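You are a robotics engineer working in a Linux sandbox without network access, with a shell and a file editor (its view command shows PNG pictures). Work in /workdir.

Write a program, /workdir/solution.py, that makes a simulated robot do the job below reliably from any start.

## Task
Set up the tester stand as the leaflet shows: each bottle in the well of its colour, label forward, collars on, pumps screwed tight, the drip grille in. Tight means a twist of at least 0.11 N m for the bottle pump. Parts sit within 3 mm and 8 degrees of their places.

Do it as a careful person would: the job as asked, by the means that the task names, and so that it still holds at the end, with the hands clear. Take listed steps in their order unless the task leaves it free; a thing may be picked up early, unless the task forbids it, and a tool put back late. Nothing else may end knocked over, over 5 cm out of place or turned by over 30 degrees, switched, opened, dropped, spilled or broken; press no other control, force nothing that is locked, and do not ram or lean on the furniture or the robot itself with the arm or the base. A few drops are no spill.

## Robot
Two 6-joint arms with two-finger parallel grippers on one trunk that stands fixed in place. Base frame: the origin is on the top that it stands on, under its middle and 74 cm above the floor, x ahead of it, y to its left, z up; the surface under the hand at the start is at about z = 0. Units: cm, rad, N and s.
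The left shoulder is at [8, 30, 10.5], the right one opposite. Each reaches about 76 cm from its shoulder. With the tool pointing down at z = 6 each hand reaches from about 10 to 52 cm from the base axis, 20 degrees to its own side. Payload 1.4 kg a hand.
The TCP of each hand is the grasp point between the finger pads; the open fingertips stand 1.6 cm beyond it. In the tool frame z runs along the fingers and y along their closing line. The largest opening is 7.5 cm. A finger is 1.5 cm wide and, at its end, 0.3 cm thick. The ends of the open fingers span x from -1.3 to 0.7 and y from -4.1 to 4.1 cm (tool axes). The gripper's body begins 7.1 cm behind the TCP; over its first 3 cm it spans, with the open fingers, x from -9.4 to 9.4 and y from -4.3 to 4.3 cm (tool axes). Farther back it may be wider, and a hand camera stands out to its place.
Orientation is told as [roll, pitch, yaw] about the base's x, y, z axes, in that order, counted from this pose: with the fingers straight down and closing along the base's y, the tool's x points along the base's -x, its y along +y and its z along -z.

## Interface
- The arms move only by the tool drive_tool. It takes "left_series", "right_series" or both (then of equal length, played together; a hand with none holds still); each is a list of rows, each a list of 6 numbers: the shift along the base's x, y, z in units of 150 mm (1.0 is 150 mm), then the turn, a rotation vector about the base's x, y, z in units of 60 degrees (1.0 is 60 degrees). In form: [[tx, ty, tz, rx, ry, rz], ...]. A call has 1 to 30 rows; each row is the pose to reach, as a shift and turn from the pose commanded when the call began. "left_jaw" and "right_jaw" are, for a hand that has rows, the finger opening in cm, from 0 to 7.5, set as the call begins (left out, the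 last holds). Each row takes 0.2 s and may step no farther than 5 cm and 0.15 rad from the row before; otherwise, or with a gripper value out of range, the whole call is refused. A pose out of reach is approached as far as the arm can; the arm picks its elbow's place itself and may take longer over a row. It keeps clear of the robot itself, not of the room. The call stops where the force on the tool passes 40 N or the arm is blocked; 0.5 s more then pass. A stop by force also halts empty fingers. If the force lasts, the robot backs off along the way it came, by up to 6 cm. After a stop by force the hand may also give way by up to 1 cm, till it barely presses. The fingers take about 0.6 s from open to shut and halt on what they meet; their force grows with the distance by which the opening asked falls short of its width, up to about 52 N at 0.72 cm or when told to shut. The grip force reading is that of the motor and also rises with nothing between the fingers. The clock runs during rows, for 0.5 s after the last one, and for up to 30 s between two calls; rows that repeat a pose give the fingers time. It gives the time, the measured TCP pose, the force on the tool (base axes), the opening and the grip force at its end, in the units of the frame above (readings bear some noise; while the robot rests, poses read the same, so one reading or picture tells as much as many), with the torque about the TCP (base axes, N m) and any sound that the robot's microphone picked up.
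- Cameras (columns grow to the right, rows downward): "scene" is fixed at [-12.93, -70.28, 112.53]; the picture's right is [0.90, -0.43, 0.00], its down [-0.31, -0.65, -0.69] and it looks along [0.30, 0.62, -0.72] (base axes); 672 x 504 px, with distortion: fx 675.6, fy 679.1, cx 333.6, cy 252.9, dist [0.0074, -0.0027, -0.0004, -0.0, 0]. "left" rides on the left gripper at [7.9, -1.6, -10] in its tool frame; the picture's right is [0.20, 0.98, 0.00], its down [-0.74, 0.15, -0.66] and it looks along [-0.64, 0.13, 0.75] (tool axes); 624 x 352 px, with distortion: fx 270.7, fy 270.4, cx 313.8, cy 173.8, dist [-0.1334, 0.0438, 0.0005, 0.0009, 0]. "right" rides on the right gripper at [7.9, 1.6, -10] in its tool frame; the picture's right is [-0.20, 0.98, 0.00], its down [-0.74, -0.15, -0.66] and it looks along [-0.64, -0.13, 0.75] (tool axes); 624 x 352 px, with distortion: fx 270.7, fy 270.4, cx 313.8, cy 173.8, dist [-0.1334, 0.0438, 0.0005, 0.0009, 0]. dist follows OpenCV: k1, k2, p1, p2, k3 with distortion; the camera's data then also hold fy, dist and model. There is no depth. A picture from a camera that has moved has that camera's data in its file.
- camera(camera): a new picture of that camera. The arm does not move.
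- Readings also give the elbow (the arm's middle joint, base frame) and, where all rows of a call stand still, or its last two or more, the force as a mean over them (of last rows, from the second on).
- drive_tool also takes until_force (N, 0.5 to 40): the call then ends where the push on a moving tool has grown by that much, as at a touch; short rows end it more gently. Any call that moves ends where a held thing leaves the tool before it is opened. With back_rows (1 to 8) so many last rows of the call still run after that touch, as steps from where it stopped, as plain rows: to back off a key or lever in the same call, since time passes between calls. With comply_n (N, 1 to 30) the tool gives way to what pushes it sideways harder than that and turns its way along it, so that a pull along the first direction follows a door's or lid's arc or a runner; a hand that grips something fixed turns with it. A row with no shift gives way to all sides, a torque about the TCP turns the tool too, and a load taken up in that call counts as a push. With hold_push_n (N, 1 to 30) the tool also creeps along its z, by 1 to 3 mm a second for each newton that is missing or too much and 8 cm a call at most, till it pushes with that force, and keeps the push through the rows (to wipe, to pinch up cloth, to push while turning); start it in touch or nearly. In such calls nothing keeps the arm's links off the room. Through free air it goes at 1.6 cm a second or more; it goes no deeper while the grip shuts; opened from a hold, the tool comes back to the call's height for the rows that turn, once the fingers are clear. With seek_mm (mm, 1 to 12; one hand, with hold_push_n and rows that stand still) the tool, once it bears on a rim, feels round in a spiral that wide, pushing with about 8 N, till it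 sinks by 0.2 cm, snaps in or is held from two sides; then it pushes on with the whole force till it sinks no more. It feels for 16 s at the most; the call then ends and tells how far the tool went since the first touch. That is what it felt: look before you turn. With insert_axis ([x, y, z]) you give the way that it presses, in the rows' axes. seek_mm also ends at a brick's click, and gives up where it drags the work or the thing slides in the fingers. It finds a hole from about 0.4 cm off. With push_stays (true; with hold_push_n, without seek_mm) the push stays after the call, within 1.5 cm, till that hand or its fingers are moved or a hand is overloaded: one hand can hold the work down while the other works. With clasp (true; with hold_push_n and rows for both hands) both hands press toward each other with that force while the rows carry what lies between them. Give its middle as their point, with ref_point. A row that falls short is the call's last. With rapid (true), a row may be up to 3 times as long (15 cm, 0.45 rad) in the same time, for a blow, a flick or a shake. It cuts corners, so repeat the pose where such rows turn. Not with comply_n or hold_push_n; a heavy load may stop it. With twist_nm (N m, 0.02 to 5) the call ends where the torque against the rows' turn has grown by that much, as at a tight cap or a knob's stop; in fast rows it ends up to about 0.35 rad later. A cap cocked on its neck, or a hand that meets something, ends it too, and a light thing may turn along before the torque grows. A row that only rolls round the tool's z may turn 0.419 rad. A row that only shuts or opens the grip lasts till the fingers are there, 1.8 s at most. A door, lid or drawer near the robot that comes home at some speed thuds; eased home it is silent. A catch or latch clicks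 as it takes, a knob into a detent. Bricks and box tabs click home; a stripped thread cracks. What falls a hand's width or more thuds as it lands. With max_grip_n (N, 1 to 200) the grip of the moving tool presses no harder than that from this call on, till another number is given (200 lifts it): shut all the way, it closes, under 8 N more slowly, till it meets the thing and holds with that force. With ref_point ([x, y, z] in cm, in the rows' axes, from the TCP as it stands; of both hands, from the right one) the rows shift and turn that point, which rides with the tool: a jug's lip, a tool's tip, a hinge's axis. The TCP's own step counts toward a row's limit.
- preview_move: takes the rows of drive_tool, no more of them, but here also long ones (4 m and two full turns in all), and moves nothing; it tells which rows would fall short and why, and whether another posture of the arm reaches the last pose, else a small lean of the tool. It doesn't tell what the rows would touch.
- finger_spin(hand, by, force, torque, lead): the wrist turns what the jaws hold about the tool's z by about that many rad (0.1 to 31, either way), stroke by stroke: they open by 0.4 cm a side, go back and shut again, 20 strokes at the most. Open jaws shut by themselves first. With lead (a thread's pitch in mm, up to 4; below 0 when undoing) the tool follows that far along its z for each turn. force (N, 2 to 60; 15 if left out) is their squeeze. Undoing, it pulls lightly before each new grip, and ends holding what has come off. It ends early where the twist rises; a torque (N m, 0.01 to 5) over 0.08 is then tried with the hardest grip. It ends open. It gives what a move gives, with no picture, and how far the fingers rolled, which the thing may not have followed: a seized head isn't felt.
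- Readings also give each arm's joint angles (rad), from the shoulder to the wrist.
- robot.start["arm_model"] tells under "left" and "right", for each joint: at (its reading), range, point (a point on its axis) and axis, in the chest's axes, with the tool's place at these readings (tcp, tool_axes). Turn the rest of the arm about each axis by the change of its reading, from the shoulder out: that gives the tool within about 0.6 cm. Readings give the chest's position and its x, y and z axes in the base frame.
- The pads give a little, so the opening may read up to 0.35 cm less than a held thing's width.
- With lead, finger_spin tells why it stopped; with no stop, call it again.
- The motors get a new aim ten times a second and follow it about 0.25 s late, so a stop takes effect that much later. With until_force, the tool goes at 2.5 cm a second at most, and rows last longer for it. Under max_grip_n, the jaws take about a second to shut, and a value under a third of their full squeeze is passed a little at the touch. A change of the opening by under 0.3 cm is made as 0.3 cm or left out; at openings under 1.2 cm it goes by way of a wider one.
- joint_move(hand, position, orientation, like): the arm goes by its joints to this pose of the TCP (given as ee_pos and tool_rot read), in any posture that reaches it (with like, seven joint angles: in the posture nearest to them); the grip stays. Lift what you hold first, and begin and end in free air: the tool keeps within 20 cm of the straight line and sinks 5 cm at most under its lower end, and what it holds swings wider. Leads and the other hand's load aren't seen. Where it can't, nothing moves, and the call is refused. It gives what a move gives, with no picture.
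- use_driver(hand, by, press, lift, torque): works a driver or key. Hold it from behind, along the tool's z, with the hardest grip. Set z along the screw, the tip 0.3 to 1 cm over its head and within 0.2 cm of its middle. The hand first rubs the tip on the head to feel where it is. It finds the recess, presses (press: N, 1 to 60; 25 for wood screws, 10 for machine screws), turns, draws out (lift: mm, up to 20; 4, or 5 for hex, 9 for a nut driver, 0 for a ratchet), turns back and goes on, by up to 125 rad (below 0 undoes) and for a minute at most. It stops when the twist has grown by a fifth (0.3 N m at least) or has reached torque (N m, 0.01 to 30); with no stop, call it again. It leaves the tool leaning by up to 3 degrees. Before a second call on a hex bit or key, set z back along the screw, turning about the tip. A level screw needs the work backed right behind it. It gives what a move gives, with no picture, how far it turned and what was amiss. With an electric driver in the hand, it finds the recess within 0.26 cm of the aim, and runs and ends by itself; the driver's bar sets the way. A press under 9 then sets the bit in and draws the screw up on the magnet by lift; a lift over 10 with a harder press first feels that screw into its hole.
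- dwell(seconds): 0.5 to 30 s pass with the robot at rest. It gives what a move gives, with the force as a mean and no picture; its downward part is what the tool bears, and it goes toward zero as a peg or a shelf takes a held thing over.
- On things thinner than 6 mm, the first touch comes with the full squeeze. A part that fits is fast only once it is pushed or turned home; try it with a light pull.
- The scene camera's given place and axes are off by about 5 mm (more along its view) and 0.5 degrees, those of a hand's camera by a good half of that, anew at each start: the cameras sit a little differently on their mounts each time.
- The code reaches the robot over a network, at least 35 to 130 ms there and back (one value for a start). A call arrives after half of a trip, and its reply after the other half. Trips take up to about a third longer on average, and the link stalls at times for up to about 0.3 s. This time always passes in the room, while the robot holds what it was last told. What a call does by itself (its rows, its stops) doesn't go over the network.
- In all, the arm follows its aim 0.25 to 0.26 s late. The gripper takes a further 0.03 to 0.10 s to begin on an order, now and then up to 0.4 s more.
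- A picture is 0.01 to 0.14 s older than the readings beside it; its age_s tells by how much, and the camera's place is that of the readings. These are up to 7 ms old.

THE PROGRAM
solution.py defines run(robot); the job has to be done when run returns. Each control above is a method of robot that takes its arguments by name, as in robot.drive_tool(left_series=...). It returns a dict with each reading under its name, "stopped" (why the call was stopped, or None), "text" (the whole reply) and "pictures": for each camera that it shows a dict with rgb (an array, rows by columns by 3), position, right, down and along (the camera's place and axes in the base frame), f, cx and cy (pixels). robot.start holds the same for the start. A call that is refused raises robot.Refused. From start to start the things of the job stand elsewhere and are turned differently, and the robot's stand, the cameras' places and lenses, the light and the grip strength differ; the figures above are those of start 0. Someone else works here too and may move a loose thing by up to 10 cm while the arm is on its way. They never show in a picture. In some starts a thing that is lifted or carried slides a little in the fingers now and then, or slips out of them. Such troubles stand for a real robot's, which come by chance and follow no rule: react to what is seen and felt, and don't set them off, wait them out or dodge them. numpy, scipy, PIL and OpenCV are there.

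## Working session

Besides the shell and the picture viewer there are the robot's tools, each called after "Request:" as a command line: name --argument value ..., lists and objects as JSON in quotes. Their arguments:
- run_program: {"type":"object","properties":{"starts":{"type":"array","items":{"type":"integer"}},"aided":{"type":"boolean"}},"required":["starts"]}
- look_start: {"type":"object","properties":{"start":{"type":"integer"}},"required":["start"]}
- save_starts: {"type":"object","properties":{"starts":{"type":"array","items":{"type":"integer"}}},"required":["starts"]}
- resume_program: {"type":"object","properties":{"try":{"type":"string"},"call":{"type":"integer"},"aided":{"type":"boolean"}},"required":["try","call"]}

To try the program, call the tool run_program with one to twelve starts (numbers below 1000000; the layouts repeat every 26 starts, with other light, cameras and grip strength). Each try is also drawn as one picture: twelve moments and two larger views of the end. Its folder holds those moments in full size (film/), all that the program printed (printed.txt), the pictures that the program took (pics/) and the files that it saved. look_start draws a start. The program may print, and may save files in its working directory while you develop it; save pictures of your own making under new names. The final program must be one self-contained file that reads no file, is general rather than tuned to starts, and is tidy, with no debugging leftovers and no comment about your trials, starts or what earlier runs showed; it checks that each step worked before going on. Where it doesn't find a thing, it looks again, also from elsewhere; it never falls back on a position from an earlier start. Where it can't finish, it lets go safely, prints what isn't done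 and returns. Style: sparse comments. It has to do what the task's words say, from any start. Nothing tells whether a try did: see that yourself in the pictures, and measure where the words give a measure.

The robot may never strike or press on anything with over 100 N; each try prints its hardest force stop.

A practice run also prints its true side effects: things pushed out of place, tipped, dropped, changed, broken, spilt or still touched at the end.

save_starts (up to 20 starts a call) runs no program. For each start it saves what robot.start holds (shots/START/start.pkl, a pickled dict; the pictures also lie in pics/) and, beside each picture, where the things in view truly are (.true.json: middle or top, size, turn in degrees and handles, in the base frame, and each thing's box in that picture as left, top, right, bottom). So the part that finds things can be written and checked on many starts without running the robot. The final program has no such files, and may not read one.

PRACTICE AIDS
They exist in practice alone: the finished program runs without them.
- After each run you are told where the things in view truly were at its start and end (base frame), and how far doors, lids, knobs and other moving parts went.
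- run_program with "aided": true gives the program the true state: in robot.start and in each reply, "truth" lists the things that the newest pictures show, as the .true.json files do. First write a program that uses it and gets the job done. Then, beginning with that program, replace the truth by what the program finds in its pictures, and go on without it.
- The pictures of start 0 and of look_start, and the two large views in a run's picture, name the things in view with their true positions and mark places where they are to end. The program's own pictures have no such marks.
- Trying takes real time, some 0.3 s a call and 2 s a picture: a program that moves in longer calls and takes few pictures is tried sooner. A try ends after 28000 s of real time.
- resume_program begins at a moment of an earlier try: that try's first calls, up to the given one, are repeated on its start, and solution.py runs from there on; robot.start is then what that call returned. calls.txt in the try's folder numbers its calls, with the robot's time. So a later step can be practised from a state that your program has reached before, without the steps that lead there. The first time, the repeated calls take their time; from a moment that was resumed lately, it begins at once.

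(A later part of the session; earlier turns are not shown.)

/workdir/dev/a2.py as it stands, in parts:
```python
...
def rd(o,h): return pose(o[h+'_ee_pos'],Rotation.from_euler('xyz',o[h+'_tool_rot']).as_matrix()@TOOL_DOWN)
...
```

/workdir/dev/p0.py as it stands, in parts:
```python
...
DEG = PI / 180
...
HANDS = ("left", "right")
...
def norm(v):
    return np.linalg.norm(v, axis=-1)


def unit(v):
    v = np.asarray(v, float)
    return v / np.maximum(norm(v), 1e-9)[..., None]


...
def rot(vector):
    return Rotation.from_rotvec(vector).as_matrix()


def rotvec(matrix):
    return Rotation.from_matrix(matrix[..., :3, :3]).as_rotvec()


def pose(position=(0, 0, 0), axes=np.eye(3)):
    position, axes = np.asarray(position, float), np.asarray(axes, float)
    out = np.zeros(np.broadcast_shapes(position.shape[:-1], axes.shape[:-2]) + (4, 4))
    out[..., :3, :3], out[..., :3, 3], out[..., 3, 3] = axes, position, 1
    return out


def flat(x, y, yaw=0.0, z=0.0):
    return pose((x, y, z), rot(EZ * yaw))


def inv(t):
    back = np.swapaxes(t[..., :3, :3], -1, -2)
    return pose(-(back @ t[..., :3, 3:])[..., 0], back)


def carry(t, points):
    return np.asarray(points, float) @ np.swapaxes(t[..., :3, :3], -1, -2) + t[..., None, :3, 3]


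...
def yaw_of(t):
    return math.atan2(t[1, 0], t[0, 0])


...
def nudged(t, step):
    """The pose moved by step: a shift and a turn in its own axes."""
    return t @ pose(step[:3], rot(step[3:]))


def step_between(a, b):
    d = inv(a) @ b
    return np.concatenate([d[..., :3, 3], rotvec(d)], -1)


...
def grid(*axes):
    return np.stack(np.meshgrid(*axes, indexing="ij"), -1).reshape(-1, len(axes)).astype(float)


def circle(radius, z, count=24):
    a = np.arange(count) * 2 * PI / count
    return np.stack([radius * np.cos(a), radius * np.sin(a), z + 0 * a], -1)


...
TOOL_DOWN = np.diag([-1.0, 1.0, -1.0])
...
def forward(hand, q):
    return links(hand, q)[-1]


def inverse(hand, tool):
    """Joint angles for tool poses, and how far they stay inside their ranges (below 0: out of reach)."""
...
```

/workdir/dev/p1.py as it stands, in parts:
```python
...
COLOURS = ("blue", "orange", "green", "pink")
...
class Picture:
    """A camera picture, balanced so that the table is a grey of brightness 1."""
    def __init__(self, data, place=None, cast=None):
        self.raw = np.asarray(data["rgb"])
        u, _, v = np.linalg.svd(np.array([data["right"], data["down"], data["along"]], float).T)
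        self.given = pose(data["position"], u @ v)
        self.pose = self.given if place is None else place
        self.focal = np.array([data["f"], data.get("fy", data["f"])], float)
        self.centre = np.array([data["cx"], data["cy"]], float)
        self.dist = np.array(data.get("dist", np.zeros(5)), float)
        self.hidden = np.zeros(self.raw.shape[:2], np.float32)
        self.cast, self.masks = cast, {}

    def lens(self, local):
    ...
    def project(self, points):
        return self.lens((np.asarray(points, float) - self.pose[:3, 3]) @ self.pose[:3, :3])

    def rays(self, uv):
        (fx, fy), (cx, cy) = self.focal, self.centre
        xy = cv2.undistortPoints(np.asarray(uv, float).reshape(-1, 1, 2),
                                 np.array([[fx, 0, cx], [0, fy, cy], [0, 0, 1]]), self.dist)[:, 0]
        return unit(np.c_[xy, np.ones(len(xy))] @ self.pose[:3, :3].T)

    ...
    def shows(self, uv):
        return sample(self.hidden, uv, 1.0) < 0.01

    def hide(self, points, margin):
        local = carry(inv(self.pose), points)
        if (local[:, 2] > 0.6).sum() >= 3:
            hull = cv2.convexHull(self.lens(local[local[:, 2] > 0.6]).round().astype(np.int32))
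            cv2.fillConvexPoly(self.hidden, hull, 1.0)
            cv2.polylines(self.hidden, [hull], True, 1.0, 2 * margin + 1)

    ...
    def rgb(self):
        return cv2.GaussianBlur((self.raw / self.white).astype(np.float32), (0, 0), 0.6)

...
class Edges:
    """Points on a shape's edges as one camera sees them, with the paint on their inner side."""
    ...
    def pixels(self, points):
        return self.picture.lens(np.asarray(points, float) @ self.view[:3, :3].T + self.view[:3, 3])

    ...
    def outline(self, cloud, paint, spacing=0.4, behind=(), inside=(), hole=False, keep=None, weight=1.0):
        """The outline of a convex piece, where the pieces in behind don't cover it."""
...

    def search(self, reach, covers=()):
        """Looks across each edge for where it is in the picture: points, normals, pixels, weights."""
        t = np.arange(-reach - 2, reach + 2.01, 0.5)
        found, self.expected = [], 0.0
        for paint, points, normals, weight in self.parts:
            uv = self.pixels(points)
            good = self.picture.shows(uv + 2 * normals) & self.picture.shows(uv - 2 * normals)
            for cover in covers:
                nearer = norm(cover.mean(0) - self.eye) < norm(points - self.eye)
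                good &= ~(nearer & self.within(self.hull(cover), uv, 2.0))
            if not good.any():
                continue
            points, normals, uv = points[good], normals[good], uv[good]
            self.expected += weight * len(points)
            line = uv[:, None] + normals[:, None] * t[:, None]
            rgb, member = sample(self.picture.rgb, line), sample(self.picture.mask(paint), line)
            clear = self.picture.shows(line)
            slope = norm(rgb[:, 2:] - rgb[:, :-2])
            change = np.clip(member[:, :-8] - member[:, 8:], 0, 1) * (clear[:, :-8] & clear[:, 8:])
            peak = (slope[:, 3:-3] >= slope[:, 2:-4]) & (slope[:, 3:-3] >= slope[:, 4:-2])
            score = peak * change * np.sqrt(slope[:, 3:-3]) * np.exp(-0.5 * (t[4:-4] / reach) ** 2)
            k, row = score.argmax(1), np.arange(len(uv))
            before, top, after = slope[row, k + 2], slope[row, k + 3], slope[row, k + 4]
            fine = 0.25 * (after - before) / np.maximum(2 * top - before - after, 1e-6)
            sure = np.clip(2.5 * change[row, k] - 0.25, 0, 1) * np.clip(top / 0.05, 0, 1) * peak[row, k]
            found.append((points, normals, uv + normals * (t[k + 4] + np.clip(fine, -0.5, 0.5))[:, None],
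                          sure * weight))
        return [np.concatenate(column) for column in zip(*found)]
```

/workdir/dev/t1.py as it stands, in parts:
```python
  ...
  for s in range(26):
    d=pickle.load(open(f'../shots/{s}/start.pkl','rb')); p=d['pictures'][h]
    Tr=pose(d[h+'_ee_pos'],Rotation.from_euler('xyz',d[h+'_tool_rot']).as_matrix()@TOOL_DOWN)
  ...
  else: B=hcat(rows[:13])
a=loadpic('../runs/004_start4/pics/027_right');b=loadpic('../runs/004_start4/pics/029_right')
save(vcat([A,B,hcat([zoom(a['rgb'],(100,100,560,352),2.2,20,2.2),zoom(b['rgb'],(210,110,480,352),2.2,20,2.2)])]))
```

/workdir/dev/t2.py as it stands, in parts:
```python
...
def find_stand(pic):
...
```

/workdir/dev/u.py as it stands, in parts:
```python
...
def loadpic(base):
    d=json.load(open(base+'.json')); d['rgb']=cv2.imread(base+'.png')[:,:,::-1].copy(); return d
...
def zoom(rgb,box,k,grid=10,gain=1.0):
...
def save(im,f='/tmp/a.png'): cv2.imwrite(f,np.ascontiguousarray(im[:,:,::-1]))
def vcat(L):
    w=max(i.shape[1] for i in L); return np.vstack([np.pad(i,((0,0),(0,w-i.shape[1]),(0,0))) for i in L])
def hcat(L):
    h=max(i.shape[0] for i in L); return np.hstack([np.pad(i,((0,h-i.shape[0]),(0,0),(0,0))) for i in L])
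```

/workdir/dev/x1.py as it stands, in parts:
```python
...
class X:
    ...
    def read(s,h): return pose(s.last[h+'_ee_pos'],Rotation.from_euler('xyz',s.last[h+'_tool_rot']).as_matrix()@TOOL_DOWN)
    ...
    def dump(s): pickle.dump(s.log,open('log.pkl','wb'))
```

```bash
cd /workdir/dev; python3 - <<'E'
s=open('p1.py').read()
s=s.replace('''    def search(self, reach, covers=()):''','''    def line(self, start, end, inner, paint, spacing=0.4, weight=1.0):
        """A straight edge; inner is any point on its painted side."""
        start, end = np.asarray(start, float), np.asarray(end, float)
        count = max(1, round(norm(end - start) / spacing))
        points = start + (end - start) * ((np.arange(count) + 0.5) / count)[:, None]
        uv = self.pixels(points)
        tangent = unit(self.pixels(points + 0.05 * unit(end - start)) - uv)
        normals = np.c_[tangent[:, 1], -tangent[:, 0]]
        side = np.sign(np.sum(normals * (uv - self.pixels(points + 0.05 * unit(inner - points))), 1))
        self.parts.append((paint, points, normals * side[:, None], weight))

    def search(self, reach, covers=()):''')
s=s.replace('''            slope = norm(rgb[:, 2:] - rgb[:, :-2])
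''','''            slope = norm(rgb[:, 2:] - rgb[:, :-2])
''')
s=s.replace('self.centre = np.array([data["cx"], data["cy"]], float)','self.centre = np.array([data["cx"], data["cy"]], float) - 0.5')
open('p1.py','w').write(s)
E
cat > f1.py <<'E'
from a2 import *
a=loadpic('../runs/004_start4/pics/027_right'); pic=Picture(a)
NOM={h:pose((7.9,s*1.6,-10),np.array([[-.2*s,.98,0],[-.74,-.15*s,-.66],[-.64,-.13*s,.75]]).T) for h,s in(('left',-1),('right',1))}
L=pickle.load(open('../runs/004_start4/log.pkl','rb'))
d=pickle.load(open('../shots/4/start.pkl','rb')); M=inv(rd(d,'right'))@Picture(d['pictures']['right']).pose; pic.pose=M
for n,o in dict(A=[(394,124),(235,153),(315,138),(309,138)],B=[(422,160),(212,190),(327,172),(298,173)],C=[(527,238),(147,267),(392,257),(243,256)],D=[(542,263),None,(397,283),None],Ni=[(467,274),None,(325,291),None],E=[(390,140),(246,168),None,None],N2=[(453,250),(186,278),None,None]).items():
    def f(x): return np.concatenate([pic.project([[x[0],s*(w/2+x[1]),x[2]]])[0]-u for u,(s,w) in zip(o,((1,7.49),(-1,7.49),(1,0),(-1,0))) if u])
    r=least_squares(f,[0,0,0]); print(n,r.x,r.fun)
for u,s in(((397,185),1),((414,320),1),((249,185),-1),((258,302),-1),((253,240),-1)):
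    v=pic.rays([u])[0]; print(u,M[:3,3]+v*(s*3.745-M[1,3])/v[1])
E
python3 f1.py
```

```text
A [0.875 0.171 0.924] [-0.833  0.505  0.066 -0.926 -0.483 -0.205 -1.447  1.012]
B [ 0.871  0.634 -1.692] [-1.991 -2.744  0.502 -0.149 -0.857 -0.013 -2.409  3.787]
C [ 0.618  2.482 -5.442] [-10.373  -6.49   -3.497   7.392   0.454  -7.088  -5.158  11.073]
D [ 1.     2.35  -6.687] [-0.034 -0.243  0.032  0.254]
Ni [ 0.949  0.435 -6.664] [-0.032 -0.222  0.022  0.234]
E [-0.207  0.041  1.073] [ 0.306  1.902 -0.349 -2.035]
N2 [ 0.921  0.347 -5.892] [-0.056 -0.378  0.03   0.44 ]
(397, 185) [-1.693  3.745 -0.49 ]
(414, 320) [-7.354  3.745 -4.902]
(249, 185) [-0.957 -3.745  0.369]
(258, 302) [-4.356 -3.745 -4.446]
(253, 240) [-2.63  -3.745 -1.963]
```

```bash
cd /workdir/dev; cat > f2.py <<'E'
from a2 import *
V0=np.array([(.65,0,1.6),(.65,.3,1.6),(.7,.6,-.9),(.7,2.4,-4.9),(.7,2.4,-6.1),(-.3,0,1.6),(-.9,0,.7),(-4.2,0,-3.8)])
SEG=[(0,1),(1,2),(2,3),(3,4),(5,6),(6,7)]
def edges(pic,M,V,w):
    e=Edges(pic,inv(M)); tags=[]
    for s in(-1,1):
        W=(V+[0,w/2,0])*[1,s,1]
        for i,j in SEG:
            if w<1 and i>=5: continue
            e.line(W[i],W[j],np.array([-.3,s*(w/2+.15),(W[i,2]+W[j,2])/2-.5]) if i<5 else np.array([.7,s*(w/2+.2),(W[i,2]+W[j,2])/2]),'dark',.15 if i<2 or i==5 else .3)
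    return e
def weights(P,V,w):
    Q=np.c_[P[:,0],abs(P[:,1])-w/2,P[:,2]]; A=np.zeros((len(P),len(V))); best=np.full(len(P),9.)
    for i,j in SEG:
        d=V[j]-V[i]; t=np.clip((Q-V[i])@d/(d@d),0,1); dist=norm(Q-V[i]-t[:,None]*d); k=dist<best
        A[k]=0;A[k,i]=1-t[k];A[k,j]=t[k];best=np.minimum(best,dist)
    return A
G=[]
for s in range(26):
    d=pickle.load(open(f'../shots/{s}/start.pkl','rb'))
    for h in HANDS:
        pic=Picture(d['pictures'][h]); G.append(dict(s=s,h=h,M0=inv(rd(d,h))@pic.pose,pics=[(pic,7.49)],x=np.zeros(6)))
        if s==4 and h=='right': G[-1]['pics']+=[(Picture(loadpic('../runs/004_start4/pics/029_right')),0.),(Picture(loadpic('../runs/004_start4/pics/027_right')),7.49)]
V=V0.copy(); SIG=np.array([.2,.2,.5,.005,.005,.005]); VS=np.full(V.shape,.4); VS[[0,5,6,7],1]=.01; VS[[0,1],2]=.03; VS[:5,0]=.1
for it,reach in enumerate((14,10,8,5,3,3,2,2,2)):
    n=V.size; N=n+6*len(G); H=np.zeros((N,N)); g=np.zeros(N); allr=[]
    H[range(n),range(n)]+=1/VS.ravel()**2; g[:n]+=(V-V0).ravel()/VS.ravel()**2
    for k,o in enumerate(G):
        ix=np.r_[0:n,n+6*k:n+6*k+6]; H[ix[n:],ix[n:]]+=1/SIG**2; g[ix[n:]]+=o['x']/SIG**2
        for pic,w in o['pics']:
            P,Nn,U,wt=edges(pic,nudged(o['M0'],o['x']),V,w).search(reach); A=weights(P,V,w); sy=np.sign(P[:,1])
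            def f(y):
                Q=A@y[:n].reshape(-1,3); Q[:,1]=(Q[:,1]+w/2)*sy
                return np.sum((pic.lens(carry(inv(nudged(o['M0'],y[n:])),Q))-U)*Nn,1)
            y=np.r_[V.ravel(),o['x']]; r=f(y); J=np.array([(f(y+1e-4*e)-r)/1e-4 for e in np.eye(len(y))]).T
            W=wt/(1+(r/(reach/4))**2)/max(.7,reach/3)**2; H[np.ix_(ix,ix)]+=J.T@(J*W[:,None]); g[ix]+=J.T@(W*r); allr.append(r[wt>.5])
    d=-np.linalg.solve(H,g); V+=d[:n].reshape(-1,3)
    for k,o in enumerate(G): o['x']+=d[n+6*k:n+6*k+6]
print(V,np.median(abs(np.concatenate(allr)))); X=np.array([o['x'] for o in G]); print(X.mean(0),X.std(0))
for o in G:
    if (o['s'],o['h']) in((24,'left'),(1,'left'),(17,'right'),(2,'right'),(4,'right')): print(o['s'],o['x'])
ims=[]
for o in(G[8],G[9]):
    pic,w=o['pics'][-1]; e=edges(pic,nudged(o['M0'],o['x']),V,w); im=zoom(pic.raw,(70,100,560,330),1.9,0,1.8)
    for _,P,_,_ in e.parts:
        for p in e.pixels(P): cv2.circle(im,(round((p[0]-70)*1.9),round((p[1]-100)*1.9)),1,(255,0,0),-1)
    ims.append(im)
save(hcat(ims))
E
python3 f2.py
```

```text
[[ 0.514  0.001  1.595]
 [ 0.647  0.198  1.537]
 [ 0.703  0.659 -1.249]
 [ 0.761  2.043 -4.698]
 [ 0.591  2.272 -4.88 ]
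 [-0.07  -0.016  1.915]
 [-1.414 -0.053  0.456]
 [-3.506  0.04  -2.111]] 0.09750838205216578
[ 0.02  -0.034  0.179  0.001  0.    -0.001] [0.147 0.174 0.322 0.002 0.002 0.004]
1 [ 0.05   0.003  0.015  0.005 -0.001 -0.005]
2 [-0.257 -0.024  0.062  0.005 -0.002 -0.004]
4 [-0.012 -0.152  0.586  0.002  0.002  0.   ]
17 [-0.181  0.064 -0.228  0.002 -0.    -0.001]
24 [-0.077  0.218 -1.138 -0.003 -0.002 -0.002]
```

View /tmp/a.png

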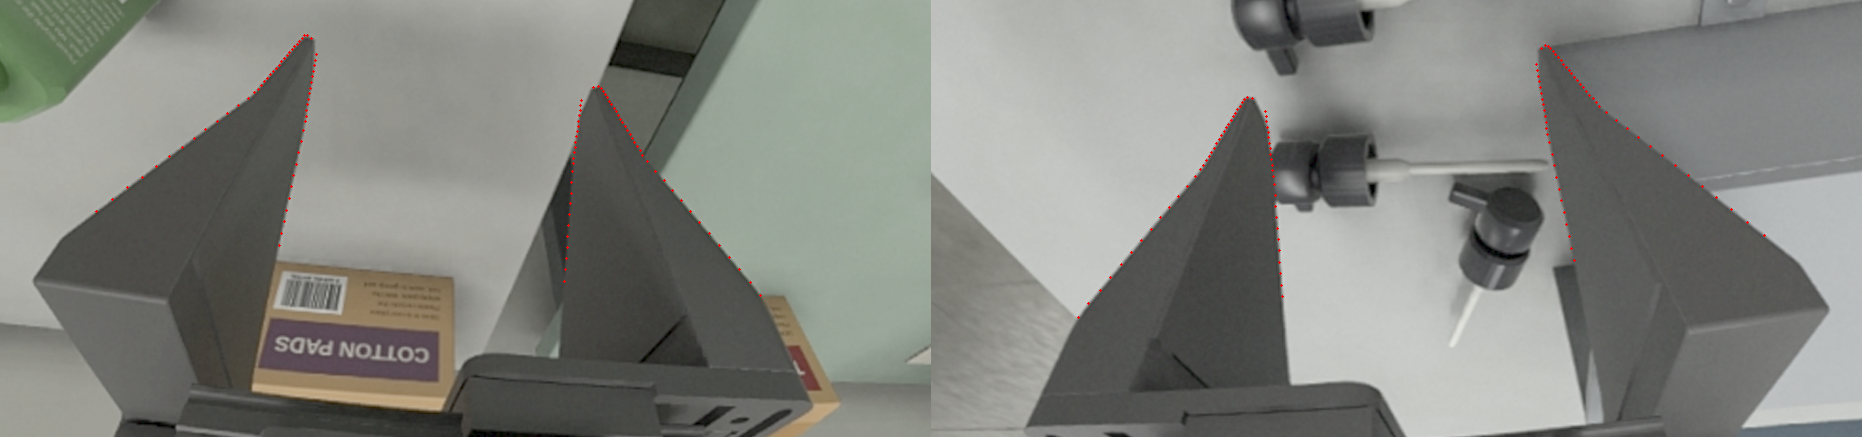

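```bash
cd /workdir/dev; python3 - <<'E'
s=open('f2.py').read()
s=s.replace("V0=np.array([(.65,0,1.6),(.65,.3,1.6),(.7,.6,-.9),(.7,2.4,-4.9),(.7,2.4,-6.1),(-.3,0,1.6),(-.9,0,.7),(-4.2,0,-3.8)])","V0=np.array([(.5,0,1.6),(.62,.2,1.55),(.7,.66,-1.25),(.7,2.0,-4.6),(-.1,0,1.55),(-.5,0,1.25),(-1.41,0,.45),(-4.2,0,-3.)])")
s=s.replace("SEG=[(0,1),(1,2),(2,3),(3,4),(5,6),(6,7)]","SEG=[(0,1),(1,2),(2,3),(5,6),(6,7)]")
s=s.replace("VS[[0,1],2]=.03; VS[:5,0]=.1","VS[[0,1],2]=.15; VS[:4,0]=.2; VS[3,2]=.01; VS[7,2]=.01; VS[5,2]=.01")
s=s.replace("    d=-np.linalg.solve(H,g)","    A=np.c_[np.zeros((6,n)),np.tile(np.eye(6),len(G))]/len(G)/(SIG/70)[:,None]; H+=A.T@A; g+=A.T@(A[:,n:]@np.concatenate([o['x'] for o in G]))\n    d=-np.linalg.solve(H,g)")
open('f2.py','w').write(s)
E
python3 f2.py; python3 - <<'E'
import sys; sys.path.insert(0,'/workdir/dev')
from u import *
a=loadpic('/workdir/runs/004_start4/pics/004_left');b=loadpic('/workdir/runs/004_start4/pics/007_left');c=loadpic('/workdir/runs/004_start4/pics/012_right')
f=lambda d,box,k:zoom(d['rgb'][::-1,::-1].copy(),box,k,0,1.2)
save(hcat([f(a,(230,90,330,285),4),f(b,(150,150,310,330),4),f(c,(30,60,160,210),4.5)]))
E
```

```text
[[ 0.463  0.     1.605]
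 [ 0.745  0.188  1.347]
 [ 0.789  0.656 -1.414]
 [ 0.862  1.916 -4.6  ]
 [-0.1    0.     1.55 ]
 [-0.469 -0.044  1.25 ]
 [-1.563 -0.048  0.004]
 [-3.99   0.063 -2.998]] 0.08619736135004404
[ 0.018  0.     0.     0.     0.    -0.   ] [0.148 0.172 0.353 0.002 0.002 0.004]
1 [ 0.06   0.038 -0.151  0.005 -0.001 -0.006]
2 [-0.274  0.005 -0.104  0.004 -0.002 -0.003]
4 [-0.037 -0.114  0.41   0.001  0.003  0.001]
17 [-0.189  0.091 -0.397  0.001 -0.001  0.   ]
24 [-0.066  0.265 -1.306 -0.002 -0.001 -0.002]
```

View /tmp/a.png

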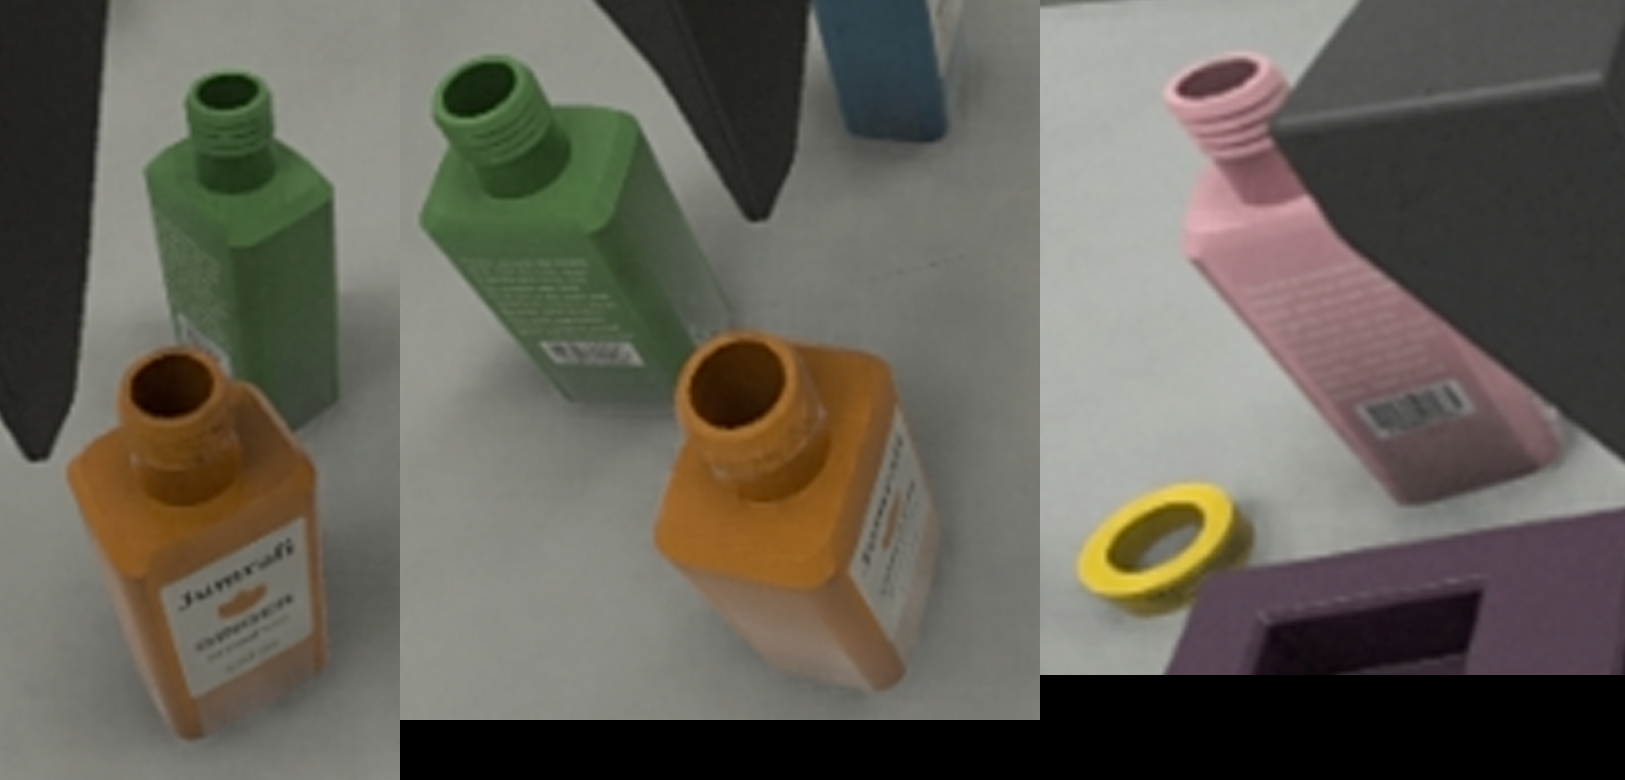

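```bash
cd /workdir/dev; cat >> p1.py <<'E'


def displaced(t, d):
    """The pose shifted, and turned about its own origin, in the base's axes."""
    return pose(t[:3, 3] + d[:3], rot(d[3:]) @ t[:3, :3])


def displacement(a, b):
    turn = rotvec(b[..., :3, :3] @ np.swapaxes(a[..., :3, :3], -1, -2))
    return np.concatenate([b[..., :3, 3] - a[..., :3, 3], turn], -1)


class Fit:
    """A shape's pose, drawn to its edges in the pictures and held back by a prior."""

    def __init__(self, draw, start, pictures, spread, reaches, prior=None, covers=()):
        spread = np.asarray(spread, float)
        stiffness = np.linalg.inv(np.diag(spread ** 2) if spread.ndim == 1 else spread)
        prior = start if prior is None else prior
        self.pose = start
        for reach in reaches:
            matches, self.expected = [], 0.0
            for picture in pictures:
                edges = Edges(picture, inv(picture.pose) @ self.pose)
                draw(edges)
                found = edges.search(reach, [carry(inv(self.pose), cloud) for cloud in covers])
                self.expected += edges.expected
                if found:
                    matches.append((picture, *found))
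            for _ in range(3):
                self.information, pull, self.support = np.zeros((6, 6)), np.zeros(6), 0.0
                for picture, points, normals, targets, weights in matches:
                    lever = points @ self.pose[:3, :3].T
                    uv = picture.project(lever + self.pose[:3, 3] + 0.01 * np.eye(4)[:, None, 1:])
                    miss = np.sum((uv[0] - targets) * normals, 1)
                    slope = np.sum((uv[1:] - uv[0]) * normals, 2).T / 0.01
                    rows = np.c_[slope, np.cross(lever, slope)]
                    scale = max(0.8, reach / 3)
                    trust = weights / (1 + (miss / scale) ** 2) / scale ** 2
                    self.information += rows.T @ (rows * trust[:, None])
                    pull += rows.T @ (trust * miss)
                    self.support += np.sum(weights * np.exp(-0.5 * (miss / 0.9) ** 2))
                off = displacement(prior, self.pose)
                self.pose = displaced(self.pose, -np.linalg.solve(self.information + stiffness, pull + stiffness @ off))
        self.quality = self.support / max(self.expected, 1.0)
        self.covariance = np.linalg.inv(self.information + stiffness)
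        self.strain = math.sqrt(off @ stiffness @ off)
E
cat > p2.py <<'E'


# ---------------------------------------------------------------- the parts

# The stand's x runs along it to the right and its y to the back.
STAND = np.array([16.4, 6.25, 3.2])
WELL_X = (np.arange(4) - 1.5) * 8.2
TAG_SIZE, TAG_Y = 2.3, (-0.82, 0.07)

FINGER = np.array([(0.46, 0, 1.6), (0.745, 0.19, 1.35), (0.79, 0.656, -1.41), (0.86, 1.92, -4.6),
                   (-0.47, -0.04, 1.25), (-1.56, -0.05, 0.0), (-3.99, 0.06, -3.0)])


def draw_stand(edges, paints=("tag",) * 4):
    def free(points):
        return (points[:, 2] > STAND[2] - 0.01) | ((np.abs(points[:, 1]) > 2) & (points[:, 1] > 0.01 - STAND[1]))

    edges.outline(grid([-STAND[0], STAND[0]], [-STAND[1], STAND[1]], [0, STAND[2]]), "purple", 0.7, keep=free)
    for x, paint in zip(WELL_X, paints):
        edges.outline(grid([x - TAG_SIZE, x + TAG_SIZE], TAG_Y, [STAND[2] + 0.04]), paint)


def draw_fingers(edges, width):
    for side in (-1, 1):
        corners = (FINGER + (0, width / 2, 0)) * (1, side, 1)
        for i, j in ((0, 1), (1, 2), (2, 3), (4, 5), (5, 6)):
            z = (corners[i, 2] + corners[j, 2]) / 2
            inner = (-0.3, side * (width / 2 + 0.15), z - 0.5) if i < 4 else (0.7, side * (width / 2 + 0.2), z)
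            edges.line(corners[i], corners[j], np.array(inner), "dark", 0.15 if i in (0, 1, 4) else 0.3)


def finger_clouds(width):
    tip = [(0.5, 0, 1.65), (0.8, 0.25, 1.45), (-0.4, 0, 1.5), (-0.4, 0.25, 1.45),
           (0.8, 0, -1.4), (0.8, 0.7, -1.4), (-2.7, 0, -1.4), (-2.7, 0.7, -1.4)]
    root = tip[4:] + [(0.9, 0, -7), (0.9, 2.5, -5.6), (0.9, 2.5, -7), (-7.2, 0, -7), (-7.2, 2.5, -7)]
    return [(np.array(piece) + (0, width / 2, 0)) * (1, side, 1) for piece in (tip, root) for side in (-1, 1)]


# ---------------------------------------------------------------- calibration

class Calibration:
    """The cameras' true mounts, the joints' true zeros and the stand's place, from pictures of stand and fingers."""

    PARTS = {"left": 0, "right": 12, "scene": 24, "stand": 30}
    MOUNT = [0.17, 0.19, 0.45, 0.005, 0.005, 0.005]
    ZEROS = [0.015, 0.015, 0.025, 0.035, 0.035, 0.07]
    SPREAD = np.array((MOUNT + ZEROS) * 2 + [0.5, 0.5, 1.0, 0.009, 0.009, 0.009, 20, 20, 1])
    PLAY = np.array([0.0025, 0.001, 0.0015, 0.002, 0.004, 0.002])
    FLOOR = np.diag(np.array([0.04, 0.04, 0.04, 0.001, 0.001, 0.001]) ** 2)

    def __init__(self, given):
        self.given, self.sightings, self.origin = given, [], np.eye(4)
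        self.x, self.covariance = np.zeros(33), np.diag(self.SPREAD ** 2)
        self.anchors = np.zeros(33), np.diag(self.SPREAD ** -2)

    def mount(self, camera, x=None):
        k = self.PARTS[camera]
        return nudged(self.given[camera], (self.x if x is None else x)[k:k + 6])

    def zeros(self, hand, x=None):
        k = self.PARTS[hand] + 6
        return (self.x if x is None else x)[k:k + 6]

    def stand(self, x=None):
        return self.origin @ flat(*(self.x if x is None else x)[30:])

    def camera(self, camera, q, x=None):
        if camera == "scene":
            return self.mount(camera, x) + np.zeros(np.shape(q)[:-1] + (4, 4))
        return forward(camera, q + self.zeros(camera, x)) @ self.mount(camera, x)

    def apparent(self, camera, q, assumed, x=None):
        """Where the stand seems to be in a picture whose camera is assumed at that pose."""
        return assumed @ inv(self.camera(camera, q, x)) @ self.stand(x)

    def slopes(self, camera, q, assumed):
        here, k = self.apparent(camera, q, assumed), self.PARTS[camera]
        out = np.zeros(here.shape[:-2] + (6, 33))
        for i in [*range(k, k + (6 if camera == "scene" else 12)), 30, 31, 32]:
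            out[..., i] = displacement(here, self.apparent(camera, q, assumed, self.x + 1e-4 * np.eye(33)[i])) / 1e-4
        return here, out

    def noise(self, camera, slopes):
        if camera == "scene":
            return 4 * self.FLOOR
        joints = slopes[:, self.PARTS[camera] + 6:][:, :6] * self.PLAY
        return joints @ joints.T + self.FLOOR

    def see_fingers(self, hand, pictures):
        """Finds the camera's mount from pictures of the open, empty fingers."""
        k, given = self.PARTS[hand], self.given[hand]
        places = [picture.pose for picture in pictures]
        masks = [picture.hidden for picture in pictures]
        for picture in pictures:
            picture.pose, picture.hidden = given, np.zeros_like(picture.hidden)
        slopes = np.array([displacement(np.eye(4), given @ inv(nudged(given, 1e-4 * e))) / 1e-4 for e in np.eye(6)]).T
        spread = slopes @ np.diag(self.SPREAD[k:k + 6] ** 2) @ slopes.T
        fit = Fit(lambda edges: draw_fingers(edges, pictures[0].width), np.eye(4), pictures, spread, (16, 10, 6, 3, 2, 2))
        for picture, place, mask in zip(pictures, places, masks):
            picture.pose, picture.hidden = place, mask
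        if fit.quality > 0.35:
            information = slopes.T @ fit.information @ slopes / max(1.0, fit.support / 80)
            self.anchors[0][k:k + 6] = step_between(given, inv(fit.pose) @ given)
            self.anchors[1][k:k + 6, k:k + 6] = information + np.diag(self.SPREAD[k:k + 6] ** -2)
            self.solve()
        return fit.quality > 0.35

    def see_stand(self, picture, draw, covers=()):
        """Fits the stand in a picture, learns from it and sets the picture's pose to match."""
        camera, q = picture.camera, picture.q
        picture.pose = self.camera(camera, q)
        start, slopes = self.slopes(camera, q, picture.pose)
        noise = self.noise(camera, slopes)
        spread = slopes @ self.covariance @ slopes.T + 4 * noise
        root = np.linalg.cholesky(spread)
        marks = grid(WELL_X, [0], [STAND[2]])
        uv = picture.project(carry(start, marks))
        if not picture.shows(uv).any():
            return False
        doubt = math.sqrt(sum(np.mean(norm(picture.project(carry(displaced(start, d), marks)) - uv)[picture.shows(uv)] ** 2)
                              for d in root.T))
        reaches = [r for r in (26, 16, 10, 6) if r < 3.5 * doubt] + [4, 3, 2, 2]
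        best, random = None, np.random.default_rng(0)
        for attempt in range(6 if doubt > 4 else 1):
            guess = displaced(start, root @ random.normal(size=6) * (attempt > 0))
            fit = Fit(draw, guess, [picture], spread, reaches, start, covers)
            best = fit if best is None or fit.support > best.support else best
            if best.quality > 0.7:
                break
        picture.fit = best
        if best.support < (50 if doubt > 6 else 20) or best.quality < (0.5 if doubt > 6 else 0.35) or best.strain > 5:
            return False
        blur = np.linalg.inv(best.information + 1e-3 * np.linalg.inv(spread))
        measured = displaced(start, (spread + blur) @ np.linalg.solve(spread, displacement(start, best.pose)))
        self.sightings.append((camera, q, picture.pose, measured, np.linalg.inv(blur + noise)))
        self.solve()
        picture.pose = self.stand() @ inv(best.pose) @ picture.pose
        return True

    def solve(self):
        for _ in range(2):
            centre, stiffness = self.anchors
            stiffness, pull = stiffness.copy(), stiffness @ (self.x - centre)
            for camera in ("left", "right", "scene"):
                own = [s[1:] for s in self.sightings if s[0] == camera][-1 if camera == "scene" else -60:]
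                if own:
                    q, assumed, measured, weight = map(np.array, zip(*own))
                    here, slopes = self.slopes(camera, q, assumed)
                    miss = displacement(measured, here)
                    if len(own) > 4:
                        weight = weight / (1 + np.einsum("ni,nij,nj->n", miss, weight, miss) / 25)[:, None, None]
                    stiffness += np.einsum("nia,nij,njb->ab", slopes, weight, slopes, optimize=True)
                    pull += np.einsum("nia,nij,nj->a", slopes, weight, miss)
            self.covariance = np.linalg.inv(stiffness)
            self.x = self.x - self.covariance @ pull
E
cat > lib.py <<'E'
from u import *
import glob,time
for _f in sorted(glob.glob('/workdir/dev/p[0-9].py')): exec(compile(open(_f).read(),_f,'exec'))
def rd(o,h): return pose(o[h+'_ee_pos'],Rotation.from_euler('xyz',o[h+'_tool_rot']).as_matrix()@TOOL_DOWN)
def overlay(pic,draw,T,im=None,k=1,box=(0,0),col=(255,0,0)):
    e=Edges(pic,inv(pic.pose)@T); draw(e)
    for _,P,_,_ in e.parts:
        for p in e.pixels(P): cv2.circle(im,(int(round((p[0]-box[0])*k)),int(round((p[1]-box[1])*k))),1 if k>2.5 else 0,col,-1)
    return im
def crop(pic,P,r,k,items=(),gain=1.3,flip=True):
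    c=pic.project([P])[0].round().astype(int); box=(c[0]-r,c[1]-r,c[0]+r,c[1]+r); im=zoom(pic.raw,box,k,0,gain)
    for d,T in items: overlay(pic,d,T,im,k,box)
    return im[::-1,::-1].copy() if flip and pic.raw.shape[0]==352 else im
def tile(L,n): return vcat([hcat(L[i:i+n]) for i in range(0,len(L),n)])
E
cat > c1.py <<'E'
from lib import *
from t2 import find_stand
OUT={}
for f in sorted(glob.glob('../runs/005_*/log.pkl')):
    t0=time.time(); s=int(f.split('start')[1].split('/')[0]); d=pickle.load(open(f'../shots/{s}/start.pkl','rb'))
    L=[l for l in pickle.load(open(f,'rb')) if l['kind']=='pic']; h=L[0]['hand']
    given={c:inv(rd(d,c))@Picture(d['pictures'][c]).given for c in HANDS}; given['scene']=Picture(d['pictures']['scene']).given
    cal=Calibration(given); P=[]
    for l in L:
        p=Picture(l['pic']); p.camera=l['cam']; p.q=inverse(h,rd(l['o'],h))[0]; p.width=l['o'][h+'_gripper_width']; p.truth=l['truth']; P.append(p)
    cal.origin=find_stand(P[0]); print(cal.see_fingers(h,[p for p in P if p.camera==h][:4]),cal.x[cal.PARTS[h]:][:6])
    for i,p in enumerate(P):
        if p.camera==h:
            p.pose=cal.mount(h)
            for c in finger_clouds(p.width): p.hide(c,3)
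            p.hidden[296:]=1
        pred=cal.camera(p.camera,p.q); ok=cal.see_stand(p,lambda e:draw_stand(e,COLOURS))
        if i<5 or not ok or i%15==0: print(i,p.camera,ok,'%.2f %.1f'%(p.fit.quality,p.fit.strain),step_between(pred@inv(cal.mount(h)),p.pose@inv(cal.mount(h))))
    for p in P:
        p.pose=cal.stand()@inv(p.fit.pose)@p.fit_cam if False else p.pose
        cal.solve,keep=(lambda:None),cal.solve; n=len(cal.sightings); cal.see_stand(p,lambda e:draw_stand(e,COLOURS)); del cal.sightings[n:]; del cal.solve
        del p.fit; p.masks={}
        for k in('rgb','light','chroma'): p.__dict__.pop(k,None)
    print(s,cal.stand()[:2,3],yaw_of(cal.stand())/DEG,cal.zeros(h),cal.x[cal.PARTS[h]:][:6],cal.x[24:30],'%.1fs'%(time.time()-t0))
    OUT[s]=(h,cal.stand(),cal.zeros(h),[dict(p.__dict__) for p in P])
pickle.dump(OUT,open('cal2.pkl','wb'))
E
python3 c1.py
```

```text
True [ 0.024  0.05  -0.184  0.006  0.002 -0.007]
0 scene True 0.92 0.3 [-0.203  0.041  0.118 -0.     0.    -0.002]
1 left True 0.94 1.1 [ 0.032 -0.336  0.193  0.004  0.005 -0.056]
2 left True 0.96 1.6 [-0.129 -0.156 -0.158  0.013 -0.005  0.007]
3 left True 0.95 1.9 [-0.063 -0.18  -0.039  0.012 -0.009 -0.005]
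4 left True 0.96 1.7 [-0.096 -0.082  0.018  0.009 -0.007 -0.004]
15 left True 0.94 0.9 [-0.011 -0.042  0.007  0.005 -0.003 -0.003]
30 left True 0.96 1.5 [-0.05   0.136 -0.03  -0.009  0.002 -0.003]
45 left True 0.96 0.6 [-0.02   0.022  0.015 -0.001  0.002 -0.003]
60 left True 0.96 0.9 [-0.086  0.033 -0.045  0.002 -0.003 -0.001]
1 [33.893 22.686] -89.99236081693115 [ 0.008 -0.005  0.004 -0.007 -0.026 -0.05 ] [-0.002  0.054 -0.177  0.006  0.003 -0.007] [-0.106 -0.085  0.631  0.002  0.002  0.001] 8.5s
True [-0.167  0.093 -0.394  0.002 -0.002 -0.   ]
0 scene True 0.92 1.0 [ 0.023 -0.012 -0.032  0.002 -0.001  0.009]
1 right True 0.93 1.5 [-0.046 -0.41   0.241  0.007  0.002 -0.086]
2 right True 0.91 1.8 [ 0.002 -0.173 -0.025  0.008  0.003 -0.009]
3 right True 0.91 1.1 [ 0.091 -0.078 -0.031  0.001  0.003 -0.001]
4 right True 0.94 1.1 [ 0.075  0.105 -0.019 -0.005 -0.002  0.001]
15 right True 0.94 0.7 [ 0.016  0.086  0.007 -0.003 -0.001  0.001]
30 right True 0.95 0.9 [ 0.045 -0.073 -0.02   0.003  0.003 -0.002]
45 right True 0.77 1.7 [-0.029 -0.043 -0.132 -0.001 -0.004 -0.005]
60 right True 0.93 1.5 [-0.146  0.085  0.012  0.003 -0.005  0.002]
17 [ 33.522 -27.419] -90.13078446869329 [ 0.001 -0.006  0.012  0.001 -0.007 -0.094] [-0.096  0.049 -0.407 -0.003 -0.007 -0.   ] [-0.035 -0.067  0.242  0.001 -0.005  0.002] 8.3s
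True [-0.275  0.022 -0.105  0.006 -0.002 -0.004]
0 scene True 0.83 0.5 [ 0.066  0.009 -0.045 -0.001  0.004 -0.003]
1 right True 0.95 1.7 [-0.375 -0.659  0.18   0.02  -0.018 -0.064]
2 right True 0.94 1.6 [-0.038 -0.233 -0.065  0.007  0.    -0.011]
3 right True 0.92 0.8 [ 0.084 -0.016 -0.021 -0.002  0.002  0.001]
4 right True 0.93 1.1 [ 0.038  0.142 -0.005 -0.005 -0.002 -0.002]
15 right True 0.94 0.7 [-0.007 -0.026 -0.011 -0.002 -0.002  0.002]
30 right True 0.95 1.8 [-0.081  0.234 -0.036 -0.012 -0.001 -0.001]
45 right True 0.93 0.8 [ 0.061 -0.02   0.004  0.003  0.002 -0.003]
60 right True 0.85 1.6 [ 0.008  0.117  0.021  0.004 -0.005 -0.003]
2 [ 34.152 -27.449] -90.38009080417372 [-0.006 -0.007  0.009 -0.021  0.001 -0.078] [-0.245  0.002 -0.154  0.002 -0.004 -0.005] [ 0.107 -0.158  0.282  0.005  0.005 -0.003] 8.5s
True [-0.074  0.254 -1.3   -0.003 -0.001 -0.002]
0 scene True 0.92 0.9 [ 0.375 -0.066 -0.192  0.002  0.008 -0.002]
1 left True 0.91 0.7 [ 0.479  0.303  0.17  -0.018  0.02  -0.01 ]
2 left True 0.90 1.4 [-0.009 -0.223 -0.105  0.014 -0.002  0.007]
3 left True 0.90 2.6 [ 0.063 -0.306 -0.122  0.015 -0.01  -0.007]
4 left True 0.87 2.1 [-0.178 -0.091 -0.059  0.013 -0.008 -0.001]
15 left True 0.91 1.0 [ 0.011 -0.045  0.021 -0.004  0.001  0.003]
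30 left True 0.94 1.4 [-0.123  0.19  -0.012 -0.007 -0.003 -0.001]
45 left True 0.92 0.7 [ 0.035  0.072 -0.026 -0.002 -0.001 -0.002]
60 left True 0.85 1.5 [ 0.02   0.145  0.14  -0.007 -0.002  0.004]
24 [33.329 22.996] -89.94512152031842 [ 0.006 -0.006  0.009  0.017 -0.013  0.003] [-0.119  0.209 -1.348 -0.009  0.002 -0.001] [ 0.017 -0.036 -0.402  0.007  0.001  0.002] 8.3s
```

```bash
cd /workdir/dev; cat >> lib.py <<'E'
def unpack(d):
    p=Picture.__new__(Picture); p.__dict__.update(d); p.masks={}; return p
def shapefit(make,p0,insts,spread,steps=None,iters=4):
    """insts: list of [T, pics]"""
    K=list(p0); x=np.array([p0[k] for k in K],float)
    for it in range(iters):
        H=np.eye(len(K))/.3**2; g=np.zeros(len(K)); Q=[]
        for I in insts:
            draw=make(dict(zip(K,x))); f=Fit(draw,I[0],I[1],spread,(4,3,2,2) if it else (8,5,3,2)); I[0]=f.pose; Q.append(f.quality)
            Hn=np.zeros((len(K)+6,)*2); gn=np.zeros(len(K)+6)
            for pic in I[1]:
                def pts(xx,T):
                    e=Edges(pic,inv(pic.pose)@T); make(dict(zip(K,xx)))(e); return e
                e=pts(x,I[0]); F=e.search(3)
                if not F: continue
                P,N,U,w=F; uv=e.pixels(P); r=np.sum((uv-U)*N,1); J=[]
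                for k in range(len(K)):
                    e2=pts(x+.02*np.eye(len(K))[k],I[0]); P2=np.concatenate([a[1] for a in e2.parts]); N2=np.concatenate([a[2] for a in e2.parts]); u2=e2.pixels(P2)
                    j=(norm(P[:,None]-P2)+(N@N2.T<.9)*9).argmin(1); J.append(np.clip(np.sum((u2[j]-uv)*unit(N+N2[j]),1)/.02,-30,30)*(norm(P-P2[j])<.3))
                for k in range(6): J.append(np.sum((pic.project(carry(displaced(I[0],1e-3*np.eye(6)[k]),P))-uv)*N,1)/1e-3)
                J=np.array(J).T; W=w/(1+(r/.8)**2); Hn+=J.T@(J*W[:,None]); gn+=J.T@(W*r)
            n=len(K); Hn[n:,n:]+=np.diag(np.array(spread,float)**-2); A=Hn[:n,n:]@np.linalg.inv(Hn[n:,n:]); H+=Hn[:n,:n]-A@Hn[n:,:n]; g+=gn[:n]-A@gn[n:]
        x=x-np.linalg.solve(H,g)
    print({k:round(float(v),3) for k,v in zip(K,x)},'sd',np.sqrt(np.diag(np.linalg.inv(H))),'q',np.round(Q,2))
    return dict(zip(K,x))
def near_pics(P,c,n,h):
    L=[p for p in P if p.camera==h and p.shows(p.project(c+grid([-2,2],[-2,2],[0]))).all()]
    return sorted(L,key=lambda p:norm(p.pose[:3,3]-c))[:n]
E
cat > s1.py <<'E'
from lib import *
O=pickle.load(open('cal2.pkl','rb')); C=[];PU=[];ims=[]
for s,(h,S,z,P) in O.items():
    P=[unpack(p) for p in P]
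    for t in P[0].truth:
        c=np.array(t['centre']); L=near_pics(P,c,6,h)
        if len(L)<3 or norm(L[0].pose[:3,3]-c)>29: continue
        if 'collar' in t['name']: C.append([flat(*c[:2]),L,c])
        if 'pump' in t['name']: PU.append([t,L]); print(s,t['centre'],t['yaw'],t['tilt'],norm(L[0].pose[:3,3]-c)); ims.append(crop(L[0],c,70,3,gain=1.7))
def mk(p):
    def draw(e):
        e.outline(np.r_[circle(p['ro'],0,32),circle(p['ro'],1.0,32)],'yellow',.25)
        a,b=circle(p['ri'],0,32),circle(p['ri'],1.0,32)
        e.outline(a,'yellow',.25,inside=[b],hole=True); e.outline(b,'yellow',.25,inside=[a],hole=True)
    return draw
p=shapefit(mk,dict(ro=1.75,ri=1.15),C,[1,1,.3,.01,.01,.01])
print(np.array([I[0][:3,3]-I[2]+[0,0,.5] for I in C]).T)
save(vcat([hcat([crop(I[1][0],I[2],34,4,[(mk(p),I[0])]) for I in C[:6]]),tile(ims[:8],4)]))
E
python3 s1.py
```

```text
1 [16.8, 15.4, 1.5] 92.0 93 26.590825452761333
17 [20.6, -37.0, 1.5] 142.0 93 25.560854814456345
2 [28.2, -45.1, 1.5] -112.0 93 25.565139109623665
24 [22.0, 12.3, 1.5] -87.0 93 23.923377529870244
{'ro': 1.778, 'ri': 1.196} sd [0.004 0.005] q [0.86 0.9  0.89 0.84 0.86]
[[ 0.187 -0.178  0.447 -0.384 -0.378]
 [-0.162 -0.394 -0.504 -0.033 -0.036]
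 [-0.014  0.058 -0.019  0.032  0.093]]
```

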